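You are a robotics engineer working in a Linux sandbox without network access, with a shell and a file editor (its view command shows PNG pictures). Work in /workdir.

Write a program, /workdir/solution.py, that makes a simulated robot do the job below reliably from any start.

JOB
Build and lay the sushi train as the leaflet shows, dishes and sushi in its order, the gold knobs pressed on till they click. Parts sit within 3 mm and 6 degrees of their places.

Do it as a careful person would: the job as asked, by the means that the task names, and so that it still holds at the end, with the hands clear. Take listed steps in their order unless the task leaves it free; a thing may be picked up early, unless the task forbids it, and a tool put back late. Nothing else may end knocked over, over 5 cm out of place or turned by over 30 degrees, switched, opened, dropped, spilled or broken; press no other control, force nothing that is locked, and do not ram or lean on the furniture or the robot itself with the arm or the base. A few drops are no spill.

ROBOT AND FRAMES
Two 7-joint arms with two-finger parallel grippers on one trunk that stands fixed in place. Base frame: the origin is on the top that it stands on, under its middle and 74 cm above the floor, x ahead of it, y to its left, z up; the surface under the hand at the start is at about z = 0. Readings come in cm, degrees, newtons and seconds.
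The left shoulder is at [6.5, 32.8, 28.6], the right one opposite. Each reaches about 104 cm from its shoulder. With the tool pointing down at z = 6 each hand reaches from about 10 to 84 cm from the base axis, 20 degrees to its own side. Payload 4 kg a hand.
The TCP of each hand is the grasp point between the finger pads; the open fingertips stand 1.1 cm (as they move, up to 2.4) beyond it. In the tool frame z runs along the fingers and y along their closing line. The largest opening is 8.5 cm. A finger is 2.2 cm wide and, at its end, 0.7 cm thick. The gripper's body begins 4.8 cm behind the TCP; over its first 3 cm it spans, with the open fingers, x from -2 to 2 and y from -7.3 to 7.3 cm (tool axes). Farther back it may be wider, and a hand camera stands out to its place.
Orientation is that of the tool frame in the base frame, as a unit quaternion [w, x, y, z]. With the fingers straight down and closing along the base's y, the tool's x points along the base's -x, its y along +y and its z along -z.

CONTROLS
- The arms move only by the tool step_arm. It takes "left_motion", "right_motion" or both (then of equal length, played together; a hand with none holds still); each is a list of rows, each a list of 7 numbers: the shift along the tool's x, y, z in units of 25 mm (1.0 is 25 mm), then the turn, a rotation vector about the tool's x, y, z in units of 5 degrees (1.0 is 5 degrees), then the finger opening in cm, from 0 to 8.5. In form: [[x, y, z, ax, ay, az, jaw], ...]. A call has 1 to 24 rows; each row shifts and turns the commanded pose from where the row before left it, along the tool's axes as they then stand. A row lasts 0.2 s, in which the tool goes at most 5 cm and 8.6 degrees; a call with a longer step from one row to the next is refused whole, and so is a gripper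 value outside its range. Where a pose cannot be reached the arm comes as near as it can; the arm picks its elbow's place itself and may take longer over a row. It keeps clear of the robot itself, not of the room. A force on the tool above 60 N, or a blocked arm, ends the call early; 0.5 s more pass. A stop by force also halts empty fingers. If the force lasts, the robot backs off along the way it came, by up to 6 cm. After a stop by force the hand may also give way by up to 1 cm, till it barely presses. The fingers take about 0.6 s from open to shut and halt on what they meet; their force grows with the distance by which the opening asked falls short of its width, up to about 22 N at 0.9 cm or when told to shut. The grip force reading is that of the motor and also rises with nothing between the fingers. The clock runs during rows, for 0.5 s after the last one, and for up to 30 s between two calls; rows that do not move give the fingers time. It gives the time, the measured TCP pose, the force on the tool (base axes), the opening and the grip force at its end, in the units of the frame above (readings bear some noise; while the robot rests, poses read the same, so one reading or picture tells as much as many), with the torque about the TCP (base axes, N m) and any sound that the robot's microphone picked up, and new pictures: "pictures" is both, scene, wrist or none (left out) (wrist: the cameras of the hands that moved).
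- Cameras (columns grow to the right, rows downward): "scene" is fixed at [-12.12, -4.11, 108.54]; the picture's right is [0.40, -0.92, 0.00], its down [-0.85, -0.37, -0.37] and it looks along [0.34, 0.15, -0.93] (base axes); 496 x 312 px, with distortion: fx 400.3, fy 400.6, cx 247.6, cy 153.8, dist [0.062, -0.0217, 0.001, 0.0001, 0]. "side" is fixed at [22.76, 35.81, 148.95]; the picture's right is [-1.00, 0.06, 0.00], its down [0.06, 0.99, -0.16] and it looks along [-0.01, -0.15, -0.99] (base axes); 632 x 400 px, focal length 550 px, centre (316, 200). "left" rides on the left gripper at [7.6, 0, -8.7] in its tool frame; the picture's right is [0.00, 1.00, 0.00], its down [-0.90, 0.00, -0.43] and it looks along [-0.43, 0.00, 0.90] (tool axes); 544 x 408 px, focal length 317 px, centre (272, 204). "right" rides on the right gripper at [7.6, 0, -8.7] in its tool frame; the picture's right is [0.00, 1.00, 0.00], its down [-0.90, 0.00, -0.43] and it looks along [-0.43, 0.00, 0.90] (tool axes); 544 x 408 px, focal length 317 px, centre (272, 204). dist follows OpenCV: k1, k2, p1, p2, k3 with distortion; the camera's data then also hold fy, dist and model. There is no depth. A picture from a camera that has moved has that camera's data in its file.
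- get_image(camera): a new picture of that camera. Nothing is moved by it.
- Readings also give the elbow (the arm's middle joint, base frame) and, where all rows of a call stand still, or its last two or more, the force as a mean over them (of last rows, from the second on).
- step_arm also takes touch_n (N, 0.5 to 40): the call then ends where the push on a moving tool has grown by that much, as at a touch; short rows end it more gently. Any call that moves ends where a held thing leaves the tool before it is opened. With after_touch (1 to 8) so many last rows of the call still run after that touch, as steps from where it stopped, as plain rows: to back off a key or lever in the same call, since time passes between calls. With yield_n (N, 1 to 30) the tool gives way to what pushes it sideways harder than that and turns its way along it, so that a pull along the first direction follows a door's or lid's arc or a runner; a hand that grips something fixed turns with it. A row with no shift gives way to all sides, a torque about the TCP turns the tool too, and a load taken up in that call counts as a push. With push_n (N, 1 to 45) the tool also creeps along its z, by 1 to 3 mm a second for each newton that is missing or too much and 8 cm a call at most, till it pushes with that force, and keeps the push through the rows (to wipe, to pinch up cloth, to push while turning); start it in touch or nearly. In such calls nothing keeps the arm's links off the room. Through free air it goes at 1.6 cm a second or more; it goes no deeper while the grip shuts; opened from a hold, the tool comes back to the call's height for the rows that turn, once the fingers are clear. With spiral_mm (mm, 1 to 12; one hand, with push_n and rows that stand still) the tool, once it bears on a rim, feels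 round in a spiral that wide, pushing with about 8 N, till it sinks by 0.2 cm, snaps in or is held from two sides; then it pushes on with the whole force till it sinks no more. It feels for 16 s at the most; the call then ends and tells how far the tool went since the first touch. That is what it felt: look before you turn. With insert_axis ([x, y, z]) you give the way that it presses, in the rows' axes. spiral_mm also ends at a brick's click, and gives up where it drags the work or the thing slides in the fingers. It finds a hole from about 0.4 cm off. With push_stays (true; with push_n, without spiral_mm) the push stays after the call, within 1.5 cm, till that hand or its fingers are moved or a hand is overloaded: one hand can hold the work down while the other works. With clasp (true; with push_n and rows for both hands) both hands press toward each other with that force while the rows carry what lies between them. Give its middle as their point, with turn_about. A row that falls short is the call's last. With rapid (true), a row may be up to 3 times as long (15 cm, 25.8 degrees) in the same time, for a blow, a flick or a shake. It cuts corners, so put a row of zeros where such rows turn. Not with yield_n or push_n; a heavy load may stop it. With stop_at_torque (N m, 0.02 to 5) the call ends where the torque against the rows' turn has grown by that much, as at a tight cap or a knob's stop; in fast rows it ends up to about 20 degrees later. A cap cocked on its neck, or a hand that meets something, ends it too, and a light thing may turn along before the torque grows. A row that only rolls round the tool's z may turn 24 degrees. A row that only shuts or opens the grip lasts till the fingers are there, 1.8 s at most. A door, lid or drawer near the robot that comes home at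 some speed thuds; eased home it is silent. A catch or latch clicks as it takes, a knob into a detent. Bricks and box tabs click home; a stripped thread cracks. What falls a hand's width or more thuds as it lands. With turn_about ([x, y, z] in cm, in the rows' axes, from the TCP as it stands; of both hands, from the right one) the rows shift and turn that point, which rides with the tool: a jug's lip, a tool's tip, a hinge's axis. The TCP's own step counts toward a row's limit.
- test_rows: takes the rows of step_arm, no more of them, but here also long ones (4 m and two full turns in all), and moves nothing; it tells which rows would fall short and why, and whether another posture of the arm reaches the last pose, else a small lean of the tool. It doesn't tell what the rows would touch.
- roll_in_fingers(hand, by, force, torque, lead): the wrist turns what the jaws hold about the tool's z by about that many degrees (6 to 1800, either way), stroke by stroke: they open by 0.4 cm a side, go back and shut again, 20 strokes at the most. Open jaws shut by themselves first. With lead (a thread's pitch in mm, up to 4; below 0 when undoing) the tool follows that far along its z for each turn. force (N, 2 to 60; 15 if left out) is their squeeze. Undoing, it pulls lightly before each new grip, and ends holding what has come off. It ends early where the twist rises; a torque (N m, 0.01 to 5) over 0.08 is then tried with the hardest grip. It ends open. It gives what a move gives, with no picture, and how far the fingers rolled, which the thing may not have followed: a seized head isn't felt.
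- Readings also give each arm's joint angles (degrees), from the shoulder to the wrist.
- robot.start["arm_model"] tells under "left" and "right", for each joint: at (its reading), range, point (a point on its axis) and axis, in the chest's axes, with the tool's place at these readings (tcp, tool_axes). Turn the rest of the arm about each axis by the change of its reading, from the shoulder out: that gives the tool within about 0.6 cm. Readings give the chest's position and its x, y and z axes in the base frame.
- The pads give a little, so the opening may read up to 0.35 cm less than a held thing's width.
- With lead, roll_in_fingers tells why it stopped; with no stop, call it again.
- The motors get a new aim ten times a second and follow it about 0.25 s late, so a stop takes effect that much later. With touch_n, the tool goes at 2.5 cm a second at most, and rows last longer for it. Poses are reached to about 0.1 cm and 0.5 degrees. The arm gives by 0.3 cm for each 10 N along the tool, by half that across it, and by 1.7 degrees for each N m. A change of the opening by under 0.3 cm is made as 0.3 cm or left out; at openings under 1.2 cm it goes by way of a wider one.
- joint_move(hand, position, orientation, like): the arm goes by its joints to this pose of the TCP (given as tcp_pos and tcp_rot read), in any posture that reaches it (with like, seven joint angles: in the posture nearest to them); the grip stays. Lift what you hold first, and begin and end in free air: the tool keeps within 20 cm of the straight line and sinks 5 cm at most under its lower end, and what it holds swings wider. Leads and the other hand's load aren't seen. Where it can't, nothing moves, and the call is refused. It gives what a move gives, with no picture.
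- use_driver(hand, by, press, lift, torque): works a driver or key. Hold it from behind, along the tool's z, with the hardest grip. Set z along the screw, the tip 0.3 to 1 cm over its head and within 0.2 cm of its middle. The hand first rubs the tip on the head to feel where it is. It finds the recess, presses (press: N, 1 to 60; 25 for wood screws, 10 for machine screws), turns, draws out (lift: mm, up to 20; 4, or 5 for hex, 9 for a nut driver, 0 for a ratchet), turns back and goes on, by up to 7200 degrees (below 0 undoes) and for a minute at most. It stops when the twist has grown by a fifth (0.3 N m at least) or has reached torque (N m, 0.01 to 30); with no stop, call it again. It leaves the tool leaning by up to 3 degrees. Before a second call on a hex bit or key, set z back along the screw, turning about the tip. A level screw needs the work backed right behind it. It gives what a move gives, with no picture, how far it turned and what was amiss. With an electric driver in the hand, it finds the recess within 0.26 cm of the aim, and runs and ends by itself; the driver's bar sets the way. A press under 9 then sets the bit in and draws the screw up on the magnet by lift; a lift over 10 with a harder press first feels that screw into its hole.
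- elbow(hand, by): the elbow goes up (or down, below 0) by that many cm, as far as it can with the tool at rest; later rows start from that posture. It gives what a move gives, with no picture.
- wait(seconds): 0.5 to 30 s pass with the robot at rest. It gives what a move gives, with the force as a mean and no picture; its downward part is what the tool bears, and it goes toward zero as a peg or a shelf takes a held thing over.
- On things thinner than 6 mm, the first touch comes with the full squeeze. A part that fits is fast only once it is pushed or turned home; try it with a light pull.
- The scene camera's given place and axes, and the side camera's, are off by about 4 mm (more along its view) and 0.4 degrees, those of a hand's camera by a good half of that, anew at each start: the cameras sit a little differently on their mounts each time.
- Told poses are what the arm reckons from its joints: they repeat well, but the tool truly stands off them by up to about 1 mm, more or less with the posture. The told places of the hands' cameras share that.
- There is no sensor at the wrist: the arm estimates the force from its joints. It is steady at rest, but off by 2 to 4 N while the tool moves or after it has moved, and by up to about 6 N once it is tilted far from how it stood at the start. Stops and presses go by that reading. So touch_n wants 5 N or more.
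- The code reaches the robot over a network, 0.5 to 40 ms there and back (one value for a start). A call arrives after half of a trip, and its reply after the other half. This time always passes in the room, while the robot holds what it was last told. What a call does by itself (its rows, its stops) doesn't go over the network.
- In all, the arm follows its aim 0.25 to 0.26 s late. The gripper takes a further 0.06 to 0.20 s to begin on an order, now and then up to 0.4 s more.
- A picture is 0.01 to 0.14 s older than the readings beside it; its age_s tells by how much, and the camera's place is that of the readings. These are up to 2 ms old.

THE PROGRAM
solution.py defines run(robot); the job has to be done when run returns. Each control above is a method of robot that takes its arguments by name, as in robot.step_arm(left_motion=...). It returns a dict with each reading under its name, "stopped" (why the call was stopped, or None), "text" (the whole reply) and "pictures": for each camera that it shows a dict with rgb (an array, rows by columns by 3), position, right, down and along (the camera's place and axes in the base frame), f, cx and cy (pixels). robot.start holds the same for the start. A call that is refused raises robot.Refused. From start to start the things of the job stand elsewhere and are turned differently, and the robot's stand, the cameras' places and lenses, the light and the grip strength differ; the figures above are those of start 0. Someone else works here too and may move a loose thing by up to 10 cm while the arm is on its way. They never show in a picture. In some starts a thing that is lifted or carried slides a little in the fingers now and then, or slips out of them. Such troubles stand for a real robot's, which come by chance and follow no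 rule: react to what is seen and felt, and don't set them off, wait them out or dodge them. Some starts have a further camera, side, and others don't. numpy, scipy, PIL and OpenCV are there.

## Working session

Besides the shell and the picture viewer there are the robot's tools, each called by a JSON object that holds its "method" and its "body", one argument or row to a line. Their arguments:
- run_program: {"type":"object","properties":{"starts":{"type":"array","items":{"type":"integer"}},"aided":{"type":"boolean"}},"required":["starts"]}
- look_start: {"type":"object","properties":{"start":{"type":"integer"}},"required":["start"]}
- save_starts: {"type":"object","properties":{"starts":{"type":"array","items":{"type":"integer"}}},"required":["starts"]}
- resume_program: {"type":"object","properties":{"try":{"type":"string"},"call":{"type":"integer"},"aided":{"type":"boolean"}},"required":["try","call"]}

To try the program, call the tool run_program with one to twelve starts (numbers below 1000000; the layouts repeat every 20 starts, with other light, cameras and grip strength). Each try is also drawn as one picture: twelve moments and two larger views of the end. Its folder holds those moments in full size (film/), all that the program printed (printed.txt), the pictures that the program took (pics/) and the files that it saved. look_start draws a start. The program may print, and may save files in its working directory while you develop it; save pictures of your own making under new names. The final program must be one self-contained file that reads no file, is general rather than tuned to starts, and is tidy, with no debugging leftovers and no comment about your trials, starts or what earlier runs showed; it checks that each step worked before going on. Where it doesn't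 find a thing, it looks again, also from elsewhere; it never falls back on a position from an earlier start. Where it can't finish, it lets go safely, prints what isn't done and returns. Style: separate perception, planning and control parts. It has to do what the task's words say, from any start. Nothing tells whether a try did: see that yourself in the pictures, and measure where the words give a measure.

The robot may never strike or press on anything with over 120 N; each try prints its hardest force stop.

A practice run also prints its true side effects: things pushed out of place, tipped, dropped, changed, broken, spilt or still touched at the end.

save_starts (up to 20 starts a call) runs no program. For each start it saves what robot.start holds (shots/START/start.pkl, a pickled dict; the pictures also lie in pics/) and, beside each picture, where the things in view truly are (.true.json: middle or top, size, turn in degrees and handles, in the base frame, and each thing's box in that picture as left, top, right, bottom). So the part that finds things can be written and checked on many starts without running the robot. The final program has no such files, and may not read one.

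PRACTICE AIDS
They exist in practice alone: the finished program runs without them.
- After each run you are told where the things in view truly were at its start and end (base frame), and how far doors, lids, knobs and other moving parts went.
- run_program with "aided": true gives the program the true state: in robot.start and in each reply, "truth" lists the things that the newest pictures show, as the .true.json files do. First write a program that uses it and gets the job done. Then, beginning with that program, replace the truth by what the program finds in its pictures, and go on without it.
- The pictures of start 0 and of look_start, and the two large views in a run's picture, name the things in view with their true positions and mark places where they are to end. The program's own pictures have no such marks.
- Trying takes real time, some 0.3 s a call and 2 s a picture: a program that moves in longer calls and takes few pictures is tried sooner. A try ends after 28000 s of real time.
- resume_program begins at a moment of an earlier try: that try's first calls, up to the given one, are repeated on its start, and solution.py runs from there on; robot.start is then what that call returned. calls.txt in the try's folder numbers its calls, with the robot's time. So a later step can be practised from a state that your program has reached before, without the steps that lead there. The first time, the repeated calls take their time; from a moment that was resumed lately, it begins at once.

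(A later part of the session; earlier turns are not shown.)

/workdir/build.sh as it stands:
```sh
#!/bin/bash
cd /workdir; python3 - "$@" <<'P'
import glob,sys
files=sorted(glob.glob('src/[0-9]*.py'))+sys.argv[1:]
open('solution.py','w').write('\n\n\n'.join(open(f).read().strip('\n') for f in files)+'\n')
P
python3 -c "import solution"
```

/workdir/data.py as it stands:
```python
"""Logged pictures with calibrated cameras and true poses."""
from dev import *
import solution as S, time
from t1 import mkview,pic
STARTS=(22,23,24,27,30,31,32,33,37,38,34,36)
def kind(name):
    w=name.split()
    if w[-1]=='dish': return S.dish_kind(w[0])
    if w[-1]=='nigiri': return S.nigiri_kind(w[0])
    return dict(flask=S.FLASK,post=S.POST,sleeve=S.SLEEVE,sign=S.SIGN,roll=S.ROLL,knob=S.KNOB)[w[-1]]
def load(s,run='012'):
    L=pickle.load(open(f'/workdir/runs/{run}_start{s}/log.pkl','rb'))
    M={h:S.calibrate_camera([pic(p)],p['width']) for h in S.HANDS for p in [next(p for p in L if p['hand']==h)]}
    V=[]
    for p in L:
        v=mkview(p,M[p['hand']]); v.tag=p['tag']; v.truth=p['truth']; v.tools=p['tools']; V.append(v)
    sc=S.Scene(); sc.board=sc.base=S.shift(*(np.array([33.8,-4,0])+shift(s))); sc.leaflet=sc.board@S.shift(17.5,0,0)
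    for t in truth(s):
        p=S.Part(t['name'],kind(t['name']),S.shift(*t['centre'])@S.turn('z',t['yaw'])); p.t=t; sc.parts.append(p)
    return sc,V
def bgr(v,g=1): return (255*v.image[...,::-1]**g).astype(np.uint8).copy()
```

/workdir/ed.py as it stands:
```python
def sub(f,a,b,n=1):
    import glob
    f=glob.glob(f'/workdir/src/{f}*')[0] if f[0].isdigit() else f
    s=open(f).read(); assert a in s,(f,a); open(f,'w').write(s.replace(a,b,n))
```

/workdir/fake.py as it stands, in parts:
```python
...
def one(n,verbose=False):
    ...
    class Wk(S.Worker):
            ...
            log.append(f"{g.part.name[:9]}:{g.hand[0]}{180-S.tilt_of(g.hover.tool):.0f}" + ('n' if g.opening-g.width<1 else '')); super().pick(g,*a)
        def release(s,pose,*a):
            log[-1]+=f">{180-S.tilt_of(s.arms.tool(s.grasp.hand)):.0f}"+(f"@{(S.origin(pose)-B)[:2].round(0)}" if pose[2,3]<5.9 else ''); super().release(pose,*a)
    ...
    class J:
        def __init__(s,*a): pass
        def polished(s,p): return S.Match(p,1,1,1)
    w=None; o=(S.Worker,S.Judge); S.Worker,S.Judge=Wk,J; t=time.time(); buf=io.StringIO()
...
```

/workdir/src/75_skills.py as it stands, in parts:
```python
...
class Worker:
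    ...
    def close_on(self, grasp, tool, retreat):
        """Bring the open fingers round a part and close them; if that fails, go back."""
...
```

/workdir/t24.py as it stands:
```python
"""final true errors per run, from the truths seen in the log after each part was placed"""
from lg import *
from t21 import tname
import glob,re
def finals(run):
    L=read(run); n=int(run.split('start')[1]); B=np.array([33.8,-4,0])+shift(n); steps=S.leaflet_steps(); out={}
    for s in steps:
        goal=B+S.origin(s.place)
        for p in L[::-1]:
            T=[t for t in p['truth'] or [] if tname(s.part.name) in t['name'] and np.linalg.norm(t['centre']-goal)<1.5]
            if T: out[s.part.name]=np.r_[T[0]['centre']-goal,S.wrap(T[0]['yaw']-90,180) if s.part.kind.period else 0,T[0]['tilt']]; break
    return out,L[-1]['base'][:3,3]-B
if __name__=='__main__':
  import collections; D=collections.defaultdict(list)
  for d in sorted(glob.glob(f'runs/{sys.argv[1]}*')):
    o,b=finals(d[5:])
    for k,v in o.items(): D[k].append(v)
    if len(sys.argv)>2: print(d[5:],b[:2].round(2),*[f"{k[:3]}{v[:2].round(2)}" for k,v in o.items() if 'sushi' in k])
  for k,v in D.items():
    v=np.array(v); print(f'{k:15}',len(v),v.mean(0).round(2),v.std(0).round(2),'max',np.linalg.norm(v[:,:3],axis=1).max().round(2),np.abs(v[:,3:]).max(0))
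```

```bash
cd /workdir; export OMP_NUM_THREADS=1 OPENBLAS_NUM_THREADS=1
python3 - <<'E'
from ed import sub
sub('/workdir/fake.py',"        def release(s,pose,*a):","""        def close_on(s,g,*a):
            o=s.arms.width; s.arms.width=lambda h:g.width if s.arms.jaw[h]<g.width else o(h)
            try: super().close_on(g,*a)
            finally: s.arms.width=o
        def release(s,pose,*a):""")
E
./build.sh; time python3 fake.py 2>&1 | cut -c1-330
```

```text
0 cpu32 clock734 left knob:l10>10 red dish:r10>10 blue dish:r2>20@[ -7. -31.] blue dish:r10>10 green dis:r10>10 black dis:l10>40@[-11. -25.] black dis:r10>10
1 cpu29 clock750 soy flask:l10>10 right sle:l20>20 red dish:r10>10 blue dish:l10>10 green dis:l1>40@[ -5. -33.] green dis:r10>10 black dis:r23>0@[  3. -29.] black dis:r10>10 cucumber :r10n>10
2 cpu34 clock798 right sle:l20>60@[-7. 31.] right sle:l20>20 sign:l0>10@[-1. 23.] red dish:r35>20@[ 11. -35.] red dish:r10>10 blue dish:r28>40@[-11. -35.] blue dish:r20>20 green dis:r10>10 black dis:r10>10
3 cpu41 clock963 soy flask:r0>0@[-9. 19.] soy flask:r30>50@[ -1. -33.] left slee:l20>20 right sle:l21>60@[-7. 31.] right sle:l20>20 sign:l10>10 red dish:r10>10 blue dish:r20>20 green dis:r10>10 black dis:r20>20 carrot su:l4>0@[ -3. -25.] carrot su:r20>60@[ -7. -31.] roll sush:r7>60@[ 11. -35.]
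4 cpu8 clock291 soy flask:l20>20 right sle:l10>10 sign:l0>45@[-7. 31.]
   giving up: TypeError("Match.__new__() missing 2 required positional arguments: 'area' and 'claim'") | while withdrawing: no way to set the sign down | not done: sign, left knob, right knob, red dish, blue dish, white dish, green dish, black dish, egg sushi, carrot sushi, roll sushi, beetroot sushi, cucumber sushi |
5 cpu41 clock772 soy flask:r10>10 left slee:l20>20 sign:l20>20 left knob:l10>10 right kno:l10>10 red dish:r10>10 blue dish:l10>10 green dis:r40>40 black dis:l10>10 egg sushi:r40>40
6 cpu32 clock716 sign:l10>10 red dish:r10>10 blue dish:l10>10 green dis:r10>10 black dis:l15>40@[ -5. -25.] black dis:r10>10
7 cpu41 clock754 right sle:l20>20 sign:l10>10 red dish:r18>30@[ 11. -19.] red dish:r10>10 blue dish:l10>10 green dis:r21>50@[-11. -29.] green dis:r20>20 black dis:r10>10
8 cpu31 clock685 left slee:l20>20 left knob:l10>10 red dish:r10>10 blue dish:r20>20 green dis:r10>10 black dis:r10>10
9 cpu39 clock728 left slee:l10>10 left knob:l10>10 red dish:r10>10 blue dish:r10>10 green dis:l18>30@[-11. -19.] green dis:r10>10 black dis:r10>10
10 cpu50 clock822 soy flask:l20>20 sign:l10>0@[ -3. -25.] sign:r10>10 red dish:r14>30@[ -3. -25.] red dish:r10>10 blue dish:r20>20 green dis:r10>10 black dis:l17>30@[-11. -23.] black dis:l10>10
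11 cpu37 clock779 left slee:l20>20 right sle:l20>60@[11. 27.] right sle:l10>10 red dish:r10>10 blue dish:r26>20@[ -3. -31.] blue dish:r10>10 green dis:r20>20 black dis:r10>10 cucumber :r25>50@[  7. -35.]
12 cpu7 clock279 soy flask:l10>10 left slee:l20>20 sign:l14>0@[-1. 23.]
   giving up: TypeError("Match.__new__() missing 2 required positional arguments: 'area' and 'claim'") | not done: sign, left knob, right knob, red dish, blue dish, white dish, green dish, black dish, egg sushi, carrot sushi, roll sushi, beetroot sushi, cucumber sushi |
13 cpu12 clock364 soy flask:r48>40@[-9. 19.] left slee:l20>20 right sle:l20>60@[ 9. 31.] sign:l16>0@[-1. 23.]
   giving up: TypeError("Match.__new__() missing 2 required positional arguments: 'area' and 'claim'") | not done: sign, left knob, right knob, red dish, blue dish, white dish, green dish, black dish, egg sushi, carrot sushi, roll sushi, beetroot sushi, cucumber sushi |
14 cpu42 clock818 left slee:l10>10 red dish:r10>10 blue dish:l19>40@[-11. -19.] blue dish:l10>10 green dis:r30>30 black dis:l6>20@[-11. -21.] black dis:l10>10
15 cpu33 clock735 left slee:l20>20 left knob:l10>10 red dish:r2>20@[ 11. -21.] red dish:r10>10 blue dish:r10>10 green dis:r10>10 black dis:l10>10 beetroot :r0n>0
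16 cpu29 clock697 left slee:l20>20 red dish:r10>10 blue dish:r10>10 green dis:r10>10 black dis:r10>10
17 cpu56 clock909 soy flask:r10>10 left slee:l20>20 right sle:l22>60@[11. 27.] right sle:l10>10 sign:l10>10 red dish:r10>10 blue dish:r40>40 green dis:l10>10 black dis:l24>20@[-11. -21.] black dis:l10>10 egg sushi:r12>60@[ -1. -35.] egg sushi:r10>10 roll sush:r8>60@[ 11. -27.] beetroot :r0>0@[  5. -25.] cucumber :r40n>40
18 cpu42 clock873 soy flask:l46>30@[-9. 19.] right sle:l20>60@[-7. 21.] right sle:l20>20 red dish:r10>10 blue dish:l20>20 green dis:r29>10@[ -5. -31.] green dis:r10>10 black dis:l29>30@[-11. -21.] black dis:l10>10 egg sushi:r17>50@[ -7. -35.] egg sushi:r10>10
19 cpu36 clock732 sign:l10>10 left knob:l10>10 red dish:r25>10@[  5. -35.] red dish:r10>10 blue dish:r10>10 green dis:l10>10 black dis:r20>20 egg sushi:r10n>10@[ -1. -27.]
real	5m48.593s
user	11m2.378s
sys	0m2.602s
```

```bash
cd /workdir; export OMP_NUM_THREADS=1 OPENBLAS_NUM_THREADS=1
grep -n "Match = \|Match(" src/*.py | head; sed -i 's/S.Match(p,1,1,1)/S.Match(*[1]*len(S.Match._fields))._replace(pose=p)/' fake.py; time python3 fake.py 4 12 13 2>&1 | cut -c1-400; ./build.sh x/log.py; python3 -c "import solution"
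```

```text
src/50_finding.py:5:Match = namedtuple('Match', 'part pose quality merit area claim')
src/50_finding.py:66:        return Match(self.part, pose, score / (area + 120), score - oddness * area, area, plain_score - oddness * plain_area)
4 cpu40 clock869 soy flask:l20>20 right sle:l10>10 sign:l0>0@[-3. 23.] red dish:r10>10 blue dish:r21>30@[ -7. -31.] blue dish:r10>10 green dis:r39>40@[-11. -35.] green dis:r20>20 black dis:r10>10 egg sushi:r10>10 beetroot :r0n>0
12 cpu31 clock812 soy flask:l10>10 left slee:l20>20 sign:l14>0@[-1. 23.] red dish:r10>10 blue dish:l10>10 green dis:r20>20 black dis:l10>10 egg sushi:r11>60@[ -5. -35.] egg sushi:r10>10
13 cpu37 clock877 soy flask:r48>40@[-9. 19.] left slee:l20>20 right sle:l20>60@[ 9. 31.] sign:l16>0@[-1. 23.] red dish:r10>10 blue dish:l10>10 green dis:l10>10 black dis:l10>10
real	1m8.327s
user	1m46.974s
sys	0m0.759s
```

{"method": "run_program", "body": {
  "starts": [121,126,127,128,129,130,135,136,105,117,203,208],
  "aided": true
}}

```text
start 121: the program ran to its end; ended at 984 s after 483 calls; force stops 0; side effects: none; picture: runs/035_start121/film.png
truly, at the start (base frame, cm): mini soy flask middle [21.4, 15.2, 3.5], turned 28.0 degrees; sign post middle [36.8, 30.5, 7.1], turned -90.0 degrees; red post sleeve middle [40.8, 26.5, 3.2], turned -115.0 degrees; sign post middle [36.8, 24.3, 7.1], turned -90.0 degrees; red post sleeve middle [29.6, 26.3, 3.2], turned -25.0 degrees; slip-on sushi sign middle [45.5, 29.0, 4.0], turned 82.0 degrees; red footed dish middle [46.1, -35.2, 2.4], turned 52.0 degrees; egg nigiri middle [43.8, -28.8, 2.5], turned 42.0 degrees; blue footed dish middle [21.1, -29.8, 2.4], turned -14.0 degrees; carrot nigiri middle [28.7, -26.3, 2.5], turned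 -110.0 degrees; white footed dish middle [45.2, -7.4, 2.4], turned 113.0 degrees; seaweed roll middle [43.6, -40.8, 2.5], turned 165.0 degrees; green footed dish middle [18.1, -21.0, 1.7], turned 16.0 degrees; beetroot nigiri middle [44.5, -21.3, 2.5], turned -87.0 degrees; black footed dish middle [19.2, -44.3, 1.1], turned -27.0 degrees; cucumber nigiri middle [37.2, -44.7, 0.8], turned 136.0 degrees
truly, at the end (base frame, cm): mini soy flask middle [33.7, -4.0, 7.5], turned 58.0 degrees; sign post middle [33.8, 3.8, 11.1], turned -165.0 degrees; red post sleeve middle [33.7, 3.9, 9.0], turned -143.0 degrees; sign post middle [33.8, -11.8, 11.1], turned -107.0 degrees; red post sleeve middle [33.7, -11.7, 9.0], turned -113.0 degrees; slip-on sushi sign middle [33.8, -4.0, 12.8], turned 90.0 degrees; red footed dish middle [33.8, 8.7, 6.9], turned -38.0 degrees; egg nigiri middle [33.8, 8.7, 7.8], turned -90.0 degrees; blue footed dish middle [28.6, 2.1, 6.9], turned -149.0 degrees; carrot nigiri middle [28.6, 2.0, 7.8], turned -91.0 degrees; white footed dish middle [28.6, -4.0, 6.9], turned -36.0 degrees; seaweed roll middle [28.6, -4.0, 7.8], turned -136.0 degrees; green footed dish middle [28.6, -9.9, 6.9], turned -174.0 degrees; beetroot nigiri middle [28.5, -9.9, 7.8], turned 91.0 degrees; black footed dish middle [33.8, -16.7, 6.9], turned -44.0 degrees; cucumber nigiri middle [33.8, -16.6, 7.8], turned -90.0 degrees
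the sushi train is built and laid

start 126: the program ran to its end; ended at 948 s after 464 calls; force stops 0; side effects: none; picture: runs/035_start126/film.png
truly, at the start (base frame, cm): mini soy flask middle [28.7, 20.5, 3.5], turned -112.0 degrees; sign post middle [36.8, 25.5, 7.1], turned -90.0 degrees; red post sleeve middle [33.7, 16.1, 3.2], turned -113.0 degrees; sign post middle [36.8, 19.3, 7.1], turned -90.0 degrees; red post sleeve middle [33.7, 20.1, 3.2], turned 37.0 degrees; slip-on sushi sign middle [47.2, 21.0, 4.0], turned -132.0 degrees; red footed dish middle [46.8, -38.4, 2.4], turned 60.0 degrees; egg nigiri middle [47.5, -45.4, 2.5], turned -53.0 degrees; blue footed dish middle [19.0, -30.9, 2.4], turned 139.0 degrees; carrot nigiri middle [46.1, -20.0, 2.5], turned 154.0 degrees; white footed dish middle [33.1, -31.2, 2.4], turned 21.0 degrees; seaweed roll middle [41.6, -43.8, 2.5], turned -4.0 degrees; green footed dish middle [23.5, -46.0, 2.4], turned -4.0 degrees; beetroot nigiri middle [45.6, -7.7, 2.5], turned 151.0 degrees; black footed dish middle [18.1, -22.9, 1.7], turned -81.0 degrees; cucumber nigiri middle [30.2, -46.4, 2.5], turned 163.0 degrees
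truly, at the end (base frame, cm): mini soy flask middle [33.8, -9.0, 7.5], turned -127.0 degrees; sign post middle [33.8, -1.2, 11.1], turned -151.0 degrees; red post sleeve middle [33.8, -1.2, 9.0], turned -115.0 degrees; sign post middle [33.8, -16.8, 11.1], turned -94.0 degrees; red post sleeve middle [33.8, -16.8, 9.0], turned 66.0 degrees; slip-on sushi sign middle [33.8, -9.0, 12.8], turned -90.0 degrees; red footed dish middle [33.8, 3.7, 6.9], turned -135.0 degrees; egg nigiri middle [33.7, 3.7, 7.8], turned 91.0 degrees; blue footed dish middle [28.6, -3.1, 6.9], turned 18.0 degrees; carrot nigiri middle [28.6, -3.0, 7.8], turned -90.0 degrees; white footed dish middle [28.6, -9.0, 6.9], turned -143.0 degrees; seaweed roll middle [28.7, -8.9, 7.8], turned 131.0 degrees; green footed dish middle [28.5, -15.0, 6.9], turned 176.0 degrees; beetroot nigiri middle [28.6, -15.0, 7.8], turned 90.0 degrees; black footed dish middle [33.8, -21.7, 6.9], turned -70.0 degrees; cucumber nigiri middle [33.9, -21.7, 7.8], turned 90.0 degrees
the sushi train is built and laid

start 127: the program ran to its end; ended at 949 s after 478 calls; force stops 0; side effects: none; picture: runs/035_start127/film.png
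truly, at the start (base frame, cm): mini soy flask middle [17.7, -4.4, 1.8], turned -116.0 degrees; sign post middle [36.8, 30.5, 7.1], turned -90.0 degrees; red post sleeve middle [32.1, 25.5, 3.2], turned -74.0 degrees; sign post middle [36.8, 24.3, 7.1], turned -90.0 degrees; red post sleeve middle [30.5, 36.7, 1.5], turned -41.0 degrees; slip-on sushi sign middle [47.2, 27.6, 4.0], turned 49.0 degrees; red footed dish middle [49.5, -33.4, 1.7], turned -67.0 degrees; egg nigiri middle [29.5, -40.9, 2.5], turned 114.0 degrees; blue footed dish middle [22.7, 8.4, 2.4], turned -179.0 degrees; carrot nigiri middle [45.5, -1.3, 2.5], turned 168.0 degrees; white footed dish middle [44.9, -11.3, 2.4], turned -170.0 degrees; seaweed roll middle [42.7, -40.5, 2.5], turned -96.0 degrees; green footed dish middle [18.1, -42.9, 1.7], turned 32.0 degrees; beetroot nigiri middle [36.0, -25.8, 2.5], turned 31.0 degrees; black footed dish middle [21.5, -21.2, 2.4], turned -118.0 degrees; cucumber nigiri middle [41.6, -31.5, 2.5], turned -30.0 degrees
truly, at the end (base frame, cm): mini soy flask middle [33.7, -4.0, 7.5], turned -86.0 degrees; sign post middle [33.8, 3.8, 11.1], turned -106.0 degrees; red post sleeve middle [33.8, -11.8, 9.0], turned -110.0 degrees; sign post middle [33.8, -11.8, 11.1], turned -166.0 degrees; red post sleeve middle [33.8, 3.8, 9.0], turned 111.0 degrees; slip-on sushi sign middle [33.8, -4.0, 12.8], turned -90.0 degrees; red footed dish middle [33.8, 8.8, 6.9], turned -146.0 degrees; egg nigiri middle [33.7, 8.7, 7.8], turned -90.0 degrees; blue footed dish middle [28.5, 2.0, 6.9], turned 166.0 degrees; carrot nigiri middle [28.5, 2.0, 7.8], turned 90.0 degrees; white footed dish middle [28.6, -4.0, 6.9], turned 41.0 degrees; seaweed roll middle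 [28.6, -4.0, 7.8], turned -22.0 degrees; green footed dish middle [28.5, -9.9, 6.9], turned 117.0 degrees; beetroot nigiri middle [28.5, -10.0, 7.8], turned 90.0 degrees; black footed dish middle [33.8, -16.8, 6.9], turned 168.0 degrees; cucumber nigiri middle [33.8, -16.7, 7.8], turned -90.0 degrees
the sushi train is built and laid

start 128: the program ran to its end; ended at 928 s after 466 calls; force stops 0; side effects: none; picture: runs/035_start128/film.png
truly, at the start (base frame, cm): mini soy flask middle [9.1, 11.1, 1.8], turned 13.0 degrees; sign post middle [36.8, 30.5, 7.1], turned -90.0 degrees; red post sleeve middle [47.5, 19.1, 3.2], turned 81.0 degrees; sign post middle [36.8, 24.3, 7.1], turned -90.0 degrees; red post sleeve middle [41.0, 27.2, 3.2], turned -167.0 degrees; slip-on sushi sign middle [46.0, 34.2, 4.0], turned -77.0 degrees; red footed dish middle [45.1, -39.6, 2.4], turned -73.0 degrees; egg nigiri middle [32.0, -35.8, 2.5], turned -174.0 degrees; blue footed dish middle [20.0, -40.8, 2.4], turned 97.0 degrees; carrot nigiri middle [46.4, -20.4, 2.5], turned -162.0 degrees; white footed dish middle [36.8, -24.0, 2.4], turned -30.0 degrees; seaweed roll middle [47.6, -29.1, 2.5], turned -52.0 degrees; green footed dish middle [22.3, -20.6, 2.4], turned 91.0 degrees; beetroot nigiri middle [45.2, -24.5, 2.5], turned -55.0 degrees; black footed dish middle [28.3, -25.1, 2.4], turned 51.0 degrees; cucumber nigiri middle [43.3, -28.9, 2.5], turned -99.0 degrees
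truly, at the end (base frame, cm): mini soy flask middle [33.7, -4.0, 7.5], turned -3.0 degrees; sign post middle [33.8, -11.8, 11.1], turned 166.0 degrees; red post sleeve middle [33.8, 3.8, 9.0], turned 81.0 degrees; sign post middle [33.8, 3.8, 11.1], turned -151.0 degrees; red post sleeve middle [33.7, -11.8, 9.0], turned 145.0 degrees; slip-on sushi sign middle [33.7, -4.0, 12.8], turned -90.0 degrees; red footed dish middle [33.7, 8.8, 6.9], turned -134.0 degrees; egg nigiri middle [33.8, 8.7, 7.8], turned -89.0 degrees; blue footed dish middle [28.5, 2.0, 6.9], turned -37.0 degrees; carrot nigiri middle [28.6, 1.9, 7.8], turned -89.0 degrees; white footed dish middle [28.5, -4.0, 6.9], turned 89.0 degrees; seaweed roll middle [28.6, -4.0, 7.8], turned 38.0 degrees; green footed dish middle [28.5, -10.0, 6.9], turned -134.0 degrees; beetroot nigiri middle [28.6, -10.0, 7.8], turned 89.0 degrees; black footed dish middle [33.9, -16.7, 6.9], turned -24.0 degrees; cucumber nigiri middle [33.7, -16.8, 7.8], turned -90.0 degrees
cucumber sushi: the cucumber sushi has slid in the fingers
the sushi train is built and laid

start 129: the program ran to its end; ended at 928 s after 458 calls; force stops 0; side effects: none; picture: runs/035_start129/film.png
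truly, at the start (base frame, cm): mini soy flask middle [17.7, 23.8, 1.8], turned 26.0 degrees; sign post middle [36.8, 45.5, 7.1], turned -90.0 degrees; red post sleeve middle [48.5, 45.0, 3.2], turned 84.0 degrees; sign post middle [36.8, 39.3, 7.1], turned -90.0 degrees; red post sleeve middle [33.8, 38.6, 3.2], turned -63.0 degrees; slip-on sushi sign middle [44.3, 38.5, 4.0], turned -90.0 degrees; red footed dish middle [38.4, -14.3, 2.4], turned 30.0 degrees; egg nigiri middle [33.7, -26.9, 2.5], turned -25.0 degrees; blue footed dish middle [21.6, -16.5, 2.4], turned -4.0 degrees; carrot nigiri middle [46.2, -9.2, 2.5], turned 95.0 degrees; white footed dish middle [32.8, -9.5, 2.4], turned -90.0 degrees; seaweed roll middle [44.3, -24.8, 2.5], turned 79.0 degrees; green footed dish middle [18.1, -9.6, 1.7], turned -93.0 degrees; beetroot nigiri middle [46.0, 4.9, 2.5], turned -35.0 degrees; black footed dish middle [26.6, -16.1, 2.4], turned -90.0 degrees; cucumber nigiri middle [36.0, -21.7, 2.5], turned 99.0 degrees
truly, at the end (base frame, cm): mini soy flask middle [33.7, 11.1, 7.5], turned -4.0 degrees; sign post middle [33.8, 3.2, 11.1], turned 136.0 degrees; red post sleeve middle [33.8, 3.2, 9.0], turned -17.0 degrees; sign post middle [33.8, 18.8, 11.1], turned -154.0 degrees; red post sleeve middle [33.8, 18.8, 9.0], turned -135.0 degrees; slip-on sushi sign middle [33.8, 11.0, 12.8], turned -90.0 degrees; red footed dish middle [33.7, 23.8, 6.9], turned 31.0 degrees; egg nigiri middle [33.8, 23.7, 7.8], turned 90.0 degrees; blue footed dish middle [28.6, 17.0, 6.9], turned 101.0 degrees; carrot nigiri middle [28.6, 17.0, 7.8], turned -90.0 degrees; white footed dish middle [28.5, 11.0, 6.9], turned 30.0 degrees; seaweed roll middle [28.6, 11.1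, 7.8], turned -176.0 degrees; green footed dish middle [28.7, 5.0, 6.9], turned -72.0 degrees; beetroot nigiri middle [28.6, 5.0, 7.8], turned -90.0 degrees; black footed dish middle [33.8, -1.7, 6.9], turned -150.0 degrees; cucumber nigiri middle [33.7, -1.6, 7.8], turned -90.0 degrees
the sushi train is built and laid

start 130: the program ran to its end; ended at 1065 s after 513 calls; force stops 0; side effects: none; picture: runs/035_start130/film.png
truly, at the start (base frame, cm): mini soy flask middle [25.2, 36.5, 1.8], turned -20.0 degrees; sign post middle [36.8, 30.5, 7.1], turned -90.0 degrees; red post sleeve middle [35.4, 34.9, 3.2], turned -25.0 degrees; sign post middle [36.8, 24.3, 7.1], turned -90.0 degrees; red post sleeve middle [49.9, 24.6, 1.5], turned 44.0 degrees; slip-on sushi sign middle [42.3, 36.4, 3.8], turned 72.0 degrees; red footed dish middle [49.5, -29.8, 1.7], turned 105.0 degrees; egg nigiri middle [39.1, -44.3, 0.8], turned 81.0 degrees; blue footed dish middle [20.5, -37.3, 2.4], turned 53.0 degrees; carrot nigiri middle [46.7, -2.6, 2.5], turned -24.0 degrees; white footed dish middle [45.9, -7.9, 2.4], turned 103.0 degrees; seaweed roll middle [38.5, -35.3, 2.5], turned -105.0 degrees; green footed dish middle [19.4, -18.9, 2.4], turned 1.0 degrees; beetroot nigiri middle [47.4, -23.1, 2.5], turned 30.0 degrees; black footed dish middle [17.5, -27.1, 1.1], turned -65.0 degrees; cucumber nigiri middle [41.8, -33.2, 2.5], turned 76.0 degrees
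truly, at the end (base frame, cm): mini soy flask middle [33.9, -4.0, 7.5], turned -36.0 degrees; sign post middle [33.8, 3.8, 11.1], turned -166.0 degrees; red post sleeve middle [33.8, 3.8, 9.0], turned -30.0 degrees; sign post middle [33.8, -11.8, 11.1], turned -104.0 degrees; red post sleeve middle [33.8, -11.8, 9.0], turned -76.0 degrees; slip-on sushi sign middle [33.8, -4.0, 12.8], turned 90.0 degrees; red footed dish middle [33.8, 8.8, 6.9], turned -59.0 degrees; egg nigiri middle [33.8, 8.8, 7.8], turned -90.0 degrees; blue footed dish middle [28.6, 2.0, 6.9], turned -155.0 degrees; carrot nigiri middle [28.5, 2.0, 7.8], turned -90.0 degrees; white footed dish middle [28.7, -4.1, 6.9], turned 89.0 degrees; seaweed roll middle [28.7, -4.0, 7.8], turned 15.0 degrees; green footed dish middle [28.5, -10.0, 6.9], turned 151.0 degrees; beetroot nigiri middle [28.5, -10.0, 7.8], turned 90.0 degrees; black footed dish middle [33.9, -16.7, 6.9], turned -107.0 degrees; cucumber nigiri middle [33.9, -16.7, 7.8], turned -90.0 degrees
right sleeve: the right sleeve is not where it was seen
the sushi train is built and laid

start 135: the program ran to its end; ended at 970 s after 490 calls; force stops 0; side effects: none; picture: runs/035_start135/film.png
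truly, at the start (base frame, cm): mini soy flask middle [20.5, 6.7, 3.5], turned 30.0 degrees; sign post middle [36.8, 30.5, 7.1], turned -90.0 degrees; red post sleeve middle [29.0, 25.6, 3.2], turned -142.0 degrees; sign post middle [36.8, 24.3, 7.1], turned -90.0 degrees; red post sleeve middle [38.1, 34.0, 3.2], turned -116.0 degrees; slip-on sushi sign middle [47.5, 29.7, 4.0], turned -84.0 degrees; red footed dish middle [34.0, -44.3, 1.1], turned -160.0 degrees; egg nigiri middle [48.0, -36.1, 2.5], turned -110.0 degrees; blue footed dish middle [20.1, -7.8, 2.4], turned -55.0 degrees; carrot nigiri middle [47.7, 1.3, 2.5], turned 13.0 degrees; white footed dish middle [32.8, -24.5, 2.4], turned -90.0 degrees; seaweed roll middle [48.0, -41.5, 2.5], turned 87.0 degrees; green footed dish middle [27.2, -41.1, 2.4], turned -102.0 degrees; beetroot nigiri middle [43.9, -13.3, 2.5], turned 126.0 degrees; black footed dish middle [21.6, -28.9, 2.4], turned 115.0 degrees; cucumber nigiri middle [36.6, -38.9, 2.5], turned 156.0 degrees
truly, at the end (base frame, cm): mini soy flask middle [33.8, -4.0, 7.5], turned 123.0 degrees; sign post middle [33.8, 3.8, 11.1], turned -106.0 degrees; red post sleeve middle [33.8, 3.8, 9.0], turned 83.0 degrees; sign post middle [33.8, -11.8, 11.1], turned -164.0 degrees; red post sleeve middle [33.8, -11.8, 9.0], turned -145.0 degrees; slip-on sushi sign middle [33.8, -3.9, 12.8], turned 90.0 degrees; red footed dish middle [33.8, 8.8, 6.9], turned -114.0 degrees; egg nigiri middle [33.8, 8.7, 7.8], turned -90.0 degrees; blue footed dish middle [28.6, 2.0, 6.9], turned -41.0 degrees; carrot nigiri middle [28.7, 2.0, 7.8], turned -90.0 degrees; white footed dish middle [28.6, -4.0, 6.9], turned 30.0 degrees; seaweed roll middle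 [28.7, -3.9, 7.8], turned 152.0 degrees; green footed dish middle [28.6, -10.0, 6.9], turned 48.0 degrees; beetroot nigiri middle [28.6, -9.9, 7.8], turned -91.0 degrees; black footed dish middle [33.8, -16.6, 6.9], turned 93.0 degrees; cucumber nigiri middle [33.8, -16.6, 7.8], turned 90.0 degrees
soy flask: the soy flask has slid in the fingers
left knob: the left knob is not where it was seen
the sushi train is built and laid

start 136: the program ran to its end; ended at 963 s after 481 calls; force stops 0; side effects: none; picture: runs/035_start136/film.png
truly, at the start (base frame, cm): mini soy flask middle [20.5, 19.2, 3.5], turned 11.0 degrees; sign post middle [36.8, 30.5, 7.1], turned -90.0 degrees; red post sleeve middle [30.6, 34.1, 3.2], turned -93.0 degrees; sign post middle [36.8, 24.3, 7.1], turned -90.0 degrees; red post sleeve middle [36.0, 33.8, 3.2], turned -158.0 degrees; slip-on sushi sign middle [44.8, 28.4, 4.0], turned 71.0 degrees; red footed dish middle [48.7, -36.3, 2.4], turned 149.0 degrees; egg nigiri middle [39.9, -32.9, 2.5], turned 98.0 degrees; blue footed dish middle [19.4, -5.2, 2.4], turned 17.0 degrees; carrot nigiri middle [42.3, -23.0, 2.5], turned 100.0 degrees; white footed dish middle [32.8, -24.5, 2.4], turned -90.0 degrees; seaweed roll middle [40.8, -39.3, 2.5], turned -143.0 degrees; green footed dish middle [26.4, -33.3, 2.4], turned 105.0 degrees; beetroot nigiri middle [48.5, -26.6, 2.5], turned 43.0 degrees; black footed dish middle [16.3, -12.1, 0.7], turned 122.0 degrees; cucumber nigiri middle [38.1, -44.9, 0.8], turned -52.0 degrees
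truly, at the end (base frame, cm): mini soy flask middle [33.7, -4.0, 7.5], turned 54.0 degrees; sign post middle [33.8, 3.8, 11.1], turned -90.0 degrees; red post sleeve middle [33.7, -11.8, 9.0], turned 147.0 degrees; sign post middle [33.8, -11.8, 11.1], turned -164.0 degrees; red post sleeve middle [33.8, 3.8, 9.0], turned 139.0 degrees; slip-on sushi sign middle [33.7, -4.0, 12.8], turned 90.0 degrees; red footed dish middle [33.7, 8.8, 6.9], turned 103.0 degrees; egg nigiri middle [33.8, 8.9, 7.8], turned -90.0 degrees; blue footed dish middle [28.5, 2.0, 6.9], turned -163.0 degrees; carrot nigiri middle [28.4, 2.0, 7.8], turned -90.0 degrees; white footed dish middle [28.5, -4.0, 6.9], turned 30.0 degrees; seaweed roll middle [28.5, -3.9, 7.8], turned -114.0 degrees; green footed dish middle [28.6, -10.0, 6.9], turned -105.0 degrees; beetroot nigiri middle [28.5, -9.9, 7.8], turned 90.0 degrees; black footed dish middle [33.7, -16.6, 6.9], turned 62.0 degrees; cucumber nigiri middle [33.9, -16.7, 7.8], turned -89.0 degrees
soy flask: the soy flask is not where it was seen
sign: the sign has slipped out of the fingers
beetroot sushi: the beetroot sushi has slid in the fingers
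the sushi train is built and laid

start 105: the program ran to its end; ended at 1102 s after 521 calls; force stops 0; side effects: none; picture: runs/035_start105/film.png
truly, at the start (base frame, cm): mini soy flask middle [18.6, 27.3, 3.5], turned -132.0 degrees; sign post middle [31.8, 30.5, 7.1], turned -90.0 degrees; red post sleeve middle [26.8, 34.1, 3.2], turned -75.0 degrees; sign post middle [31.8, 24.3, 7.1], turned -90.0 degrees; red post sleeve middle [34.0, 20.3, 3.2], turned -90.0 degrees; slip-on sushi sign middle [39.8, 33.6, 4.0], turned -49.0 degrees; red footed dish middle [40.1, -37.2, 2.4], turned -70.0 degrees; egg nigiri middle [38.0, -43.9, 0.8], turned 8.0 degrees; blue footed dish middle [14.2, -22.4, 2.4], turned 175.0 degrees; carrot nigiri middle [40.9, -26.4, 2.5], turned -110.0 degrees; white footed dish middle [40.2, -9.1, 2.4], turned -65.0 degrees; seaweed roll middle [41.7, -42.3, 2.5], turned 129.0 degrees; green footed dish middle [14.5, -31.1, 2.4], turned 54.0 degrees; beetroot nigiri middle [28.2, -25.1, 2.5], turned -54.0 degrees; black footed dish middle [17.2, -14.4, 2.4], turned -91.0 degrees; cucumber nigiri middle [31.9, -40.5, 2.5], turned 0.0 degrees
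truly, at the end (base frame, cm): mini soy flask middle [28.7, -3.9, 7.5], turned -132.0 degrees; red post sleeve middle [28.8, -11.8, 9.0], turned -46.0 degrees; sign post middle [28.8, 3.8, 11.1], turned -105.0 degrees; red post sleeve middle [28.8, 3.8, 9.0], turned -138.0 degrees; slip-on sushi sign middle [28.8, -4.0, 12.8], turned -90.0 degrees; red footed dish middle [28.8, 8.8, 6.9], turned 95.0 degrees; egg nigiri middle [28.8, 8.7, 7.8], turned -90.0 degrees; blue footed dish middle [23.6, 2.0, 6.9], turned 11.0 degrees; carrot nigiri middle [23.6, 2.0, 7.8], turned -90.0 degrees; white footed dish middle [23.7, -4.0, 6.9], turned 116.0 degrees; seaweed roll middle [23.6, -4.0, 7.8], turned -141.0 degrees; green footed dish middle [23.5, -10.0, 6.9], turned -75.0 degrees; beetroot nigiri middle [23.6, -9.9, 7.8], turned -90.0 degrees; black footed dish middle [28.8, -16.7, 6.9], turned -17.0 degrees; cucumber nigiri middle [28.8, -16.7, 7.8], turned -90.0 degrees; gold post knob middle [28.8, -11.8, 16.4], turned -154.0 degrees
white dish: the white dish has slid in the fingers
green dish: the green dish has slid in the fingers
the sushi train is built and laid

start 117: the program ran to its end; ended at 157 s after 65 calls; force stops 0; side effects: none; picture: runs/035_start117/film.png
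truly, at the start (base frame, cm): mini soy flask middle [11.9, 20.0, 1.8], turned 149.0 degrees; sign post middle [31.8, 35.5, 7.1], turned -90.0 degrees; red post sleeve middle [25.5, 38.9, 3.2], turned 29.0 degrees; sign post middle [31.8, 29.3, 7.1], turned -90.0 degrees; red post sleeve middle [28.8, 42.8, 0.9], turned -166.0 degrees; slip-on sushi sign middle [25.1, 32.6, 4.0], turned -180.0 degrees; red footed dish middle [39.8, -33.8, 2.4], turned -18.0 degrees; blue footed dish middle [15.0, -35.5, 2.4], turned 142.0 degrees; carrot nigiri middle [42.4, 3.9, 2.5], turned -82.0 degrees; white footed dish middle [41.6, -20.2, 2.4], turned 51.0 degrees; seaweed roll middle [45.9, -26.7, 0.9], turned -90.0 degrees; green footed dish middle [19.2, -28.2, 2.4], turned 154.0 degrees; beetroot nigiri middle [38.8, -4.5, 2.5], turned 172.0 degrees; black footed dish middle [13.0, -14.9, 1.7], turned -58.0 degrees; cucumber nigiri middle [41.2, -39.5, 0.8], turned 156.0 degrees; gold post knob middle [39.5, 8.1, 2.8], turned 54.0 degrees
truly, at the end (base frame, cm): mini soy flask middle [11.9, 20.0, 1.8], turned 149.0 degrees; sign post middle [31.8, 35.5, 7.1], turned -90.0 degrees; red post sleeve middle [25.5, 38.9, 3.2], turned 29.0 degrees; sign post middle [31.8, 29.3, 7.1], turned -90.0 degrees; red post sleeve middle [28.8, 42.8, 0.9], turned -166.0 degrees; slip-on sushi sign middle [25.1, 32.6, 4.0], turned -180.0 degrees; red footed dish middle [39.8, -33.8, 2.4], turned -18.0 degrees; egg nigiri middle [26.8, -39.2, 0.6], turned 1.0 degrees; blue footed dish middle [15.0, -35.5, 2.4], turned 142.0 degrees; white footed dish middle [41.6, -20.2, 2.4], turned 51.0 degrees; green footed dish middle [19.2, -28.2, 2.4], turned 154.0 degrees; black footed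 dish middle [13.0, -14.9, 1.7], turned -58.0 degrees; gold post knob middle [39.5, 8.1, 2.8], turned 54.0 degrees; gold post knob middle [34.8, 21.3, 2.8], turned 14.0 degrees
soy flask: no way to get at the soy flask
soy flask: no way to get at the soy flask
soy flask: no way to get at the soy flask
soy flask: no way to get at the soy flask
soy flask: no way to get at the soy flask
soy flask: no way to get at the soy flask
soy flask: no way to get at the soy flask
soy flask: no way to get at the soy flask
soy flask: no way to get at the soy flask
soy flask: no way to get at the soy flask
giving up: Setback('the soy flask could not be put in its place')
not done: soy flask, left post, right post, left sleeve, right sleeve, sign, left knob, right knob, red dish, blue dish, white dish, green dish, black dish, egg sushi, carrot sushi, roll sushi, beetroot sushi, cucumber sushi

start 203: the program ran to its end; ended at 1177 s after 585 calls; force stops 0; side effects: none; picture: runs/035_start203/film.png
truly, at the start (base frame, cm): sign post middle [36.8, 30.5, 7.1], turned -90.0 degrees; sign post middle [36.8, 24.3, 7.1], turned -90.0 degrees; red post sleeve middle [36.2, 38.7, 0.9], turned 171.0 degrees; slip-on sushi sign middle [48.3, 24.3, 4.0], turned -153.0 degrees; red footed dish middle [45.7, -39.5, 2.4], turned -102.0 degrees; egg nigiri middle [44.3, -32.1, 2.5], turned -15.0 degrees; blue footed dish middle [20.9, -36.9, 2.4], turned 156.0 degrees; carrot nigiri middle [49.8, -11.0, 0.6], turned 91.0 degrees; white footed dish middle [32.8, -24.5, 2.4], turned -90.0 degrees; seaweed roll middle [50.7, -31.7, 0.9], turned -92.0 degrees; green footed dish middle [22.1, -19.4, 2.4], turned 179.0 degrees; beetroot nigiri middle [44.3, -18.1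, 2.5], turned -68.0 degrees; black footed dish middle [19.3, -42.8, 2.4], turned 100.0 degrees; cucumber nigiri middle [42.7, -29.0, 2.5], turned 8.0 degrees; gold post knob middle [32.3, 17.5, 2.8], turned -90.0 degrees; gold post knob middle [46.3, 3.5, 2.8], turned -36.0 degrees
truly, at the end (base frame, cm): mini soy flask middle [33.8, -4.1, 7.5], turned 146.0 degrees; sign post middle [33.8, 3.8, 11.1], turned -151.0 degrees; sign post middle [33.7, -11.7, 11.1], turned -109.0 degrees; red post sleeve middle [33.8, 3.8, 9.0], turned 4.0 degrees; slip-on sushi sign middle [33.7, -3.9, 12.8], turned 90.0 degrees; red footed dish middle [33.8, 8.8, 6.9], turned -165.0 degrees; egg nigiri middle [33.8, 8.8, 7.8], turned -90.0 degrees; blue footed dish middle [28.5, 2.1, 6.9], turned -55.0 degrees; carrot nigiri middle [28.6, 2.1, 7.8], turned -91.0 degrees; white footed dish middle [28.6, -4.0, 6.9], turned -74.0 degrees; seaweed roll middle [28.6, -4.0, 7.8], turned 11.0 degrees; green footed dish middle [28.5, -10.0, 6.9], turned -91.0 degrees; beetroot nigiri middle [28.5, -10.0, 7.8], turned 90.0 degrees; black footed dish middle [33.9, -16.7, 6.9], turned 70.0 degrees; cucumber nigiri middle [33.8, -16.6, 7.8], turned -90.0 degrees; gold post knob middle [33.8, 3.8, 16.4], turned -121.0 degrees
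the sushi train is built and laid

start 208: the program ran to its end; ended at 956 s after 486 calls; force stops 0; side effects: none; picture: runs/035_start208/film.png
truly, at the start (base frame, cm): mini soy flask middle [9.1, 11.1, 1.8], turned 13.0 degrees; sign post middle [36.8, 30.5, 7.1], turned -90.0 degrees; red post sleeve middle [47.5, 19.1, 3.2], turned 81.0 degrees; sign post middle [36.8, 24.3, 7.1], turned -90.0 degrees; red post sleeve middle [41.0, 27.2, 3.2], turned -167.0 degrees; slip-on sushi sign middle [46.0, 34.2, 4.0], turned -77.0 degrees; red footed dish middle [45.1, -39.6, 2.4], turned -73.0 degrees; egg nigiri middle [32.0, -35.8, 2.5], turned -174.0 degrees; blue footed dish middle [20.0, -40.8, 2.4], turned 97.0 degrees; carrot nigiri middle [46.4, -20.4, 2.5], turned -162.0 degrees; white footed dish middle [36.8, -24.0, 2.4], turned -30.0 degrees; seaweed roll middle [47.6, -29.1, 2.5], turned -51.0 degrees; green footed dish middle [22.3, -20.6, 2.4], turned 91.0 degrees; beetroot nigiri middle [45.2, -24.5, 2.5], turned -55.0 degrees; black footed dish middle [28.3, -25.1, 2.4], turned 51.0 degrees; cucumber nigiri middle [43.3, -28.9, 2.5], turned -99.0 degrees
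truly, at the end (base frame, cm): mini soy flask middle [33.7, -4.0, 7.5], turned -2.0 degrees; sign post middle [33.8, 3.8, 11.1], turned -149.0 degrees; red post sleeve middle [33.8, 3.8, 9.0], turned 19.0 degrees; sign post middle [33.8, -11.8, 11.1], turned -164.0 degrees; red post sleeve middle [33.8, -11.8, 9.0], turned 54.0 degrees; slip-on sushi sign middle [33.8, -4.0, 12.8], turned -90.0 degrees; red footed dish middle [33.8, 8.8, 6.9], turned -134.0 degrees; egg nigiri middle [33.8, 8.7, 7.8], turned -90.0 degrees; blue footed dish middle [28.7, 2.0, 6.9], turned -38.0 degrees; carrot nigiri middle [28.5, 2.0, 7.8], turned -90.0 degrees; white footed dish middle [28.6, -3.9, 6.9], turned 64.0 degrees; seaweed roll middle [28.5, -4.1, 7.8], turned -22.0 degrees; green footed dish middle [28.7, -9.9, 6.9], turned -164.0 degrees; beetroot nigiri middle [28.6, -9.9, 7.8], turned 91.0 degrees; black footed dish middle [33.9, -16.7, 6.9], turned -120.0 degrees; cucumber nigiri middle [33.8, -16.7, 7.8], turned -90.0 degrees
sign: the sign has slid in the fingers
black dish: the black dish has slid in the fingers
the sushi train is built and laid
```

```bash
cd /workdir; export OMP_NUM_THREADS=1 OPENBLAS_NUM_THREADS=1; cp -r src /tmp/src_035; python3 t24.py 035; cut -c1-220 runs/035_start117/events.txt | head -70; cat x/log.py
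```

```text
soy flask       11 [-0.05  0.01  0.    0.    0.  ] [0.07 0.05 0.   0.   0.  ] max 0.14 [0. 0.]
left post       11 [ 0.  0. -0.  0.  0.] [0. 0. 0. 0. 0.] max 0.0 [0. 0.]
right post      11 [-0.01  0.01 -0.    0.    0.09] [0.03 0.03 0.   0.   0.29] max 0.14 [0. 1.]
left sleeve     11 [-0.01  0.01  0.    0.    0.  ] [0.03 0.03 0.   0.   0.  ] max 0.14 [0. 0.]
right sleeve    11 [-0.04  0.01  0.    0.    0.  ] [0.05 0.03 0.   0.   0.  ] max 0.14 [0. 0.]
sign            11 [-0.03  0.02  0.    0.    0.  ] [0.04 0.04 0.   0.   0.  ] max 0.14 [0. 0.]
red dish        11 [-0.03  0.08  0.03  0.    0.  ] [0.04 0.04 0.   0.   0.  ] max 0.14 [0. 0.]
blue dish       11 [-0.03  0.01  0.03  0.    0.  ] [0.06 0.05 0.   0.   0.  ] max 0.14 [0. 0.]
white dish      11 [-0.01  0.    0.03  0.    0.  ] [0.07 0.04 0.   0.   0.  ] max 0.14 [0. 0.]
green dish      11 [-0.04  0.03  0.03  0.    0.  ] [0.08 0.04 0.   0.   0.  ] max 0.14 [0. 0.]
black dish      11 [0.03 0.01 0.03 0.   0.  ] [0.06 0.05 0.   0.   0.  ] max 0.14 [0. 0.]
egg sushi       11 [-0.02  0.04  0.    0.18  0.  ] [0.04 0.06 0.   0.39 0.  ] max 0.2 [1. 0.]
carrot sushi    11 [-0.04  0.    0.   -0.09  0.  ] [0.08 0.04 0.   0.51 0.  ] max 0.2 [1. 0.]
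roll sushi      11 [0.01 0.03 0.05 0.   0.  ] [0.07 0.06 0.   0.   0.  ] max 0.15 [0. 0.]
beetroot sushi  11 [-0.05  0.05  0.    0.    0.  ] [0.05 0.05 0.   0.6  0.  ] max 0.14 [1. 0.]
cucumber sushi  11 [0.01 0.03 0.   0.09 0.  ] [0.07 0.06 0.   0.29 0.  ] max 0.14 [1. 0.]
left knob       4 [ 0.  0. -0.  0.  0.] [0. 0. 0. 0. 0.] max 0.0 [0. 0.]
right knob      5 [-0.02  0.02 -0.    0.    0.2 ] [0.04 0.04 0.   0.   0.4 ] max 0.14 [0. 1.]
  50.0 site [28.87  1.08 -0.  ] -0.01 [('soy flask', None), ('left sleeve', 90), ('black dish', 66), ('egg sushi', 90), ('roll sushi', 90)]
  50.0 search ['soy flask'] #10
  83.7 inspect soy flask [-17.23  31.7    2.11] 39 #12
  83.7 ## soy flask: no way to get at the soy flask
  91.7 inspect soy flask [-17.22  31.65   2.23] 39 #14
  91.7 ## soy flask: no way to get at the soy flask
  99.7 inspect soy flask [-17.15  31.62   2.38] 39 #16
  99.7 ## soy flask: no way to get at the soy flask
 107.6 inspect soy flask [-17.45  32.17   2.29] 32 #18
 107.6 ## soy flask: no way to get at the soy flask
 116.2 inspect soy flask [-17.55  32.27   2.12] 37 #20
 116.2 ## soy flask: no way to get at the soy flask
 123.3 inspect soy flask [-17.17  32.13   2.03] 42 #22
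 123.3 ## soy flask: no way to get at the soy flask
 130.2 inspect soy flask [-17.09  31.69   2.07] 35 #24
 130.2 ## soy flask: no way to get at the soy flask
 137.6 inspect soy flask [-17.19  31.71   2.09] 43 #26
 137.6 ## soy flask: no way to get at the soy flask
 144.8 inspect soy flask [-17.25  31.8    2.12] 35 #28
 144.8 ## soy flask: no way to get at the soy flask
 152.1 inspect soy flask [-17.22  31.73   2.19] 39 #30
 152.1 ## soy flask: no way to get at the soy flask
 152.1 Traceback (most recent call last):
  File "solution.py", line 2520, in carry_out
    try: _carry_out(worker, step)
         ~~~~~~~~~~^^^^^^^^^^^^^^
  File "solution.py", line 2432, in carry_out
    raise Setback(f'the {part.name} could not be put in its place')
<run_path>.Setback: the soy flask could not be put in its place

 152.1 ## giving up: Setback('the soy flask could not be put in its place')
 156.9 ## not done: soy flask, left post, right post, left sleeve, right sleeve, sign, left knob, right knob, red dish, blue dish, white dish, green dish, black dish, egg sushi, carrot sushi, roll sushi, beetroot sushi, 
 156.9 end 324 MB 31 shots
import pickle, sys, time
np.set_printoptions(precision=2, suppress=True, linewidth=200)
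LOG, W = [], []
def ev(*a):
    with open('events.txt', 'a') as f:
        print(f"{W[0].arms.reply['clock']:6.1f}", *a, file=f)
_print = print
def print(*a, **k):
    _print(*a, **k)
    if 'file' not in k and W: ev('##', *a)
def wrapm(cls, name, after=None, before=None):
    f = getattr(cls, name)
    def g(s, *a, **k):
        if before: before(s, *a, **k)
        r = f(s, *a, **k)
        if after: after(s, r, *a, **k)
        return r
    setattr(cls, name, g)
def stack():
    f = sys._getframe(); n = []
    while f: n.append(f.f_code.co_name); f = f.f_back
    return [x for x in n if x in vars(Worker) and x not in ('shoot', 'look')]
def log_shot(e, shot, hand):
    w = W[0]; r = w.arms.reply; p = dict(shot.picture); p['png'] = cv2.imencode('.png', p.pop('rgb'))[1].tobytes(); g = w.grasp
    p.update(tag=stack(), hand=hand, tool=shot.tool, solids=[tuple(s) for s in shot.solids], width=r[hand + '_grip_width'], truth=r.get('truth'), clock=r['clock'],
             board=w.scene.board, base=w.scene.base, leaflet=w.scene.leaflet, poses=[(q.name, q.pose, q.done) for q in w.scene.parts],
             held=g and (g.part.name, g.hand, g.hold), mounts=dict(e.mounts), gains=dict(e.gains), step=CUR[0])
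    with open('log.pkl', 'ab') as f: pickle.dump(p, f)
    LOG.append(0)
CUR = [None]
wrapm(Worker, '__init__', lambda s, r, *a: W.append(s))
wrapm(Eyes, 'shot', log_shot)
def B(p): return None if p is None else (origin(p) - origin(W[0].scene.board) * [1, 1, 0]).round(2)
wrapm(Eyes, 'learn_site', lambda s, r, *a: ev('site', origin(s.scene.board), round(heading_of(s.scene.base[:3, 0]), 2), [(p.name, None if p.pose is None else round(tilt_of(p.pose))) for p in s.scene.parts if p.pose is None or tilt_of(p.pose) > 1]))
wrapm(Eyes, 'inspect', lambda s, r, p, *a: ev('inspect', p.name, B(p.pose), round(tilt_of(p.pose)), f'#{len(LOG)-1}'))
wrapm(Worker, 'search', before=lambda s, *a: ev('search', [p.name for p in s.eyes.missing()], f'#{len(LOG)}'))
wrapm(Worker, 'pick', before=lambda s, g, *a: ev('pick', g.part.name, g.hand, B(g.part.pose), 'tilt', round(tilt_of(g.part.pose)), 'lean', round(180 - tilt_of(g.hover.tool)), 'open', round(g.opening - g.width, 1), f'#{len(LOG)}'),
      after=lambda s, r, g, *a: ev('   got', s.arms.width(g.hand), s.arms.reply[g.hand + '_gripper_force']))
wrapm(Eyes, 'has_slid', lambda s, r, *a: r and ev('   slid', f'#{len(LOG)-1}'))
wrapm(Arms, 'lower', lambda s, r, h, *a, **k: ev('   lower', round(r, 2), 'F', s.reply[h + '_contact_force'], 'stop' if s.reply['stopped'] else '', s.sounds.strip()))
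SEEN = [None]
wrapm(Eyes, 'seen_at', lambda s, r, p, g, si: SEEN.__setitem__(0, None if r is None else ((origin(r) - origin(g))[:2], round(wrap(heading_of(r[:3, 0]) - heading_of(g[:3, 0])), 1))))
def log_place(s, r, step, sight, leeway=0):
    if not (r and leeway): ev('   sits' + ' review' * bool(leeway), step.part.name, r, SEEN[0], f'#{len(LOG)-1}', f'cpu{time.process_time():.0f}')
wrapm(Worker, 'sits', log_place)
SW = [0, 0]
def log_swing(s, stance):
    with open('swings.txt', 'a') as f: _print(s.reply['clock'], stance.hand, *s.joints(stance.hand), *stance.joints.round(1), file=f)
    SW[1] = (s.reply['clock'] + time.process_time() - SW[0], s.joints(stance.hand))
def log_swung(s, r, stance):
    d = np.abs(s.joints(stance.hand) - SW[1][1]).max(); e = s.reply['clock'] - SW[1][0] - .71 - .05 * d
    if e > 0.9: ev('   detour? %.1f' % e, stance.hand, W[0].grasp and W[0].grasp.part.name, SW[1][1].round(), stance.joints.round())
wrapm(Arms, 'swing', log_swung, log_swing)
wrapm(Worker, 'draw_out', lambda s, r, p: ev('drawn', p.name, B(p.pose)))
wrapm(Worker, 'hand_over', lambda s, r: ev('handed over'))
wrapm(Arms, 'close_softly', lambda s, r, h, w: ev('   soft', s.jaw[h], s.width(h)))
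def log_call(s, r, control, **k):
    SW[0] = time.process_time()
    if (r and 'as much as was asked' not in r) or s.reply.get('heard'): ev('   !', control, r, s.reply.pop('heard', None))
wrapm(Arms, 'call', log_call)
_carry_out = carry_out
def carry_out(worker, step):
    CUR[0] = step.part.name
    try: _carry_out(worker, step)
    except Exception:
        import traceback; ev(traceback.format_exc()); raise
_run = run
def run(robot):
    _run(robot)
    import resource
    ev('end', resource.getrusage(0).ru_maxrss // 1024, 'MB', len(LOG), 'shots')
```

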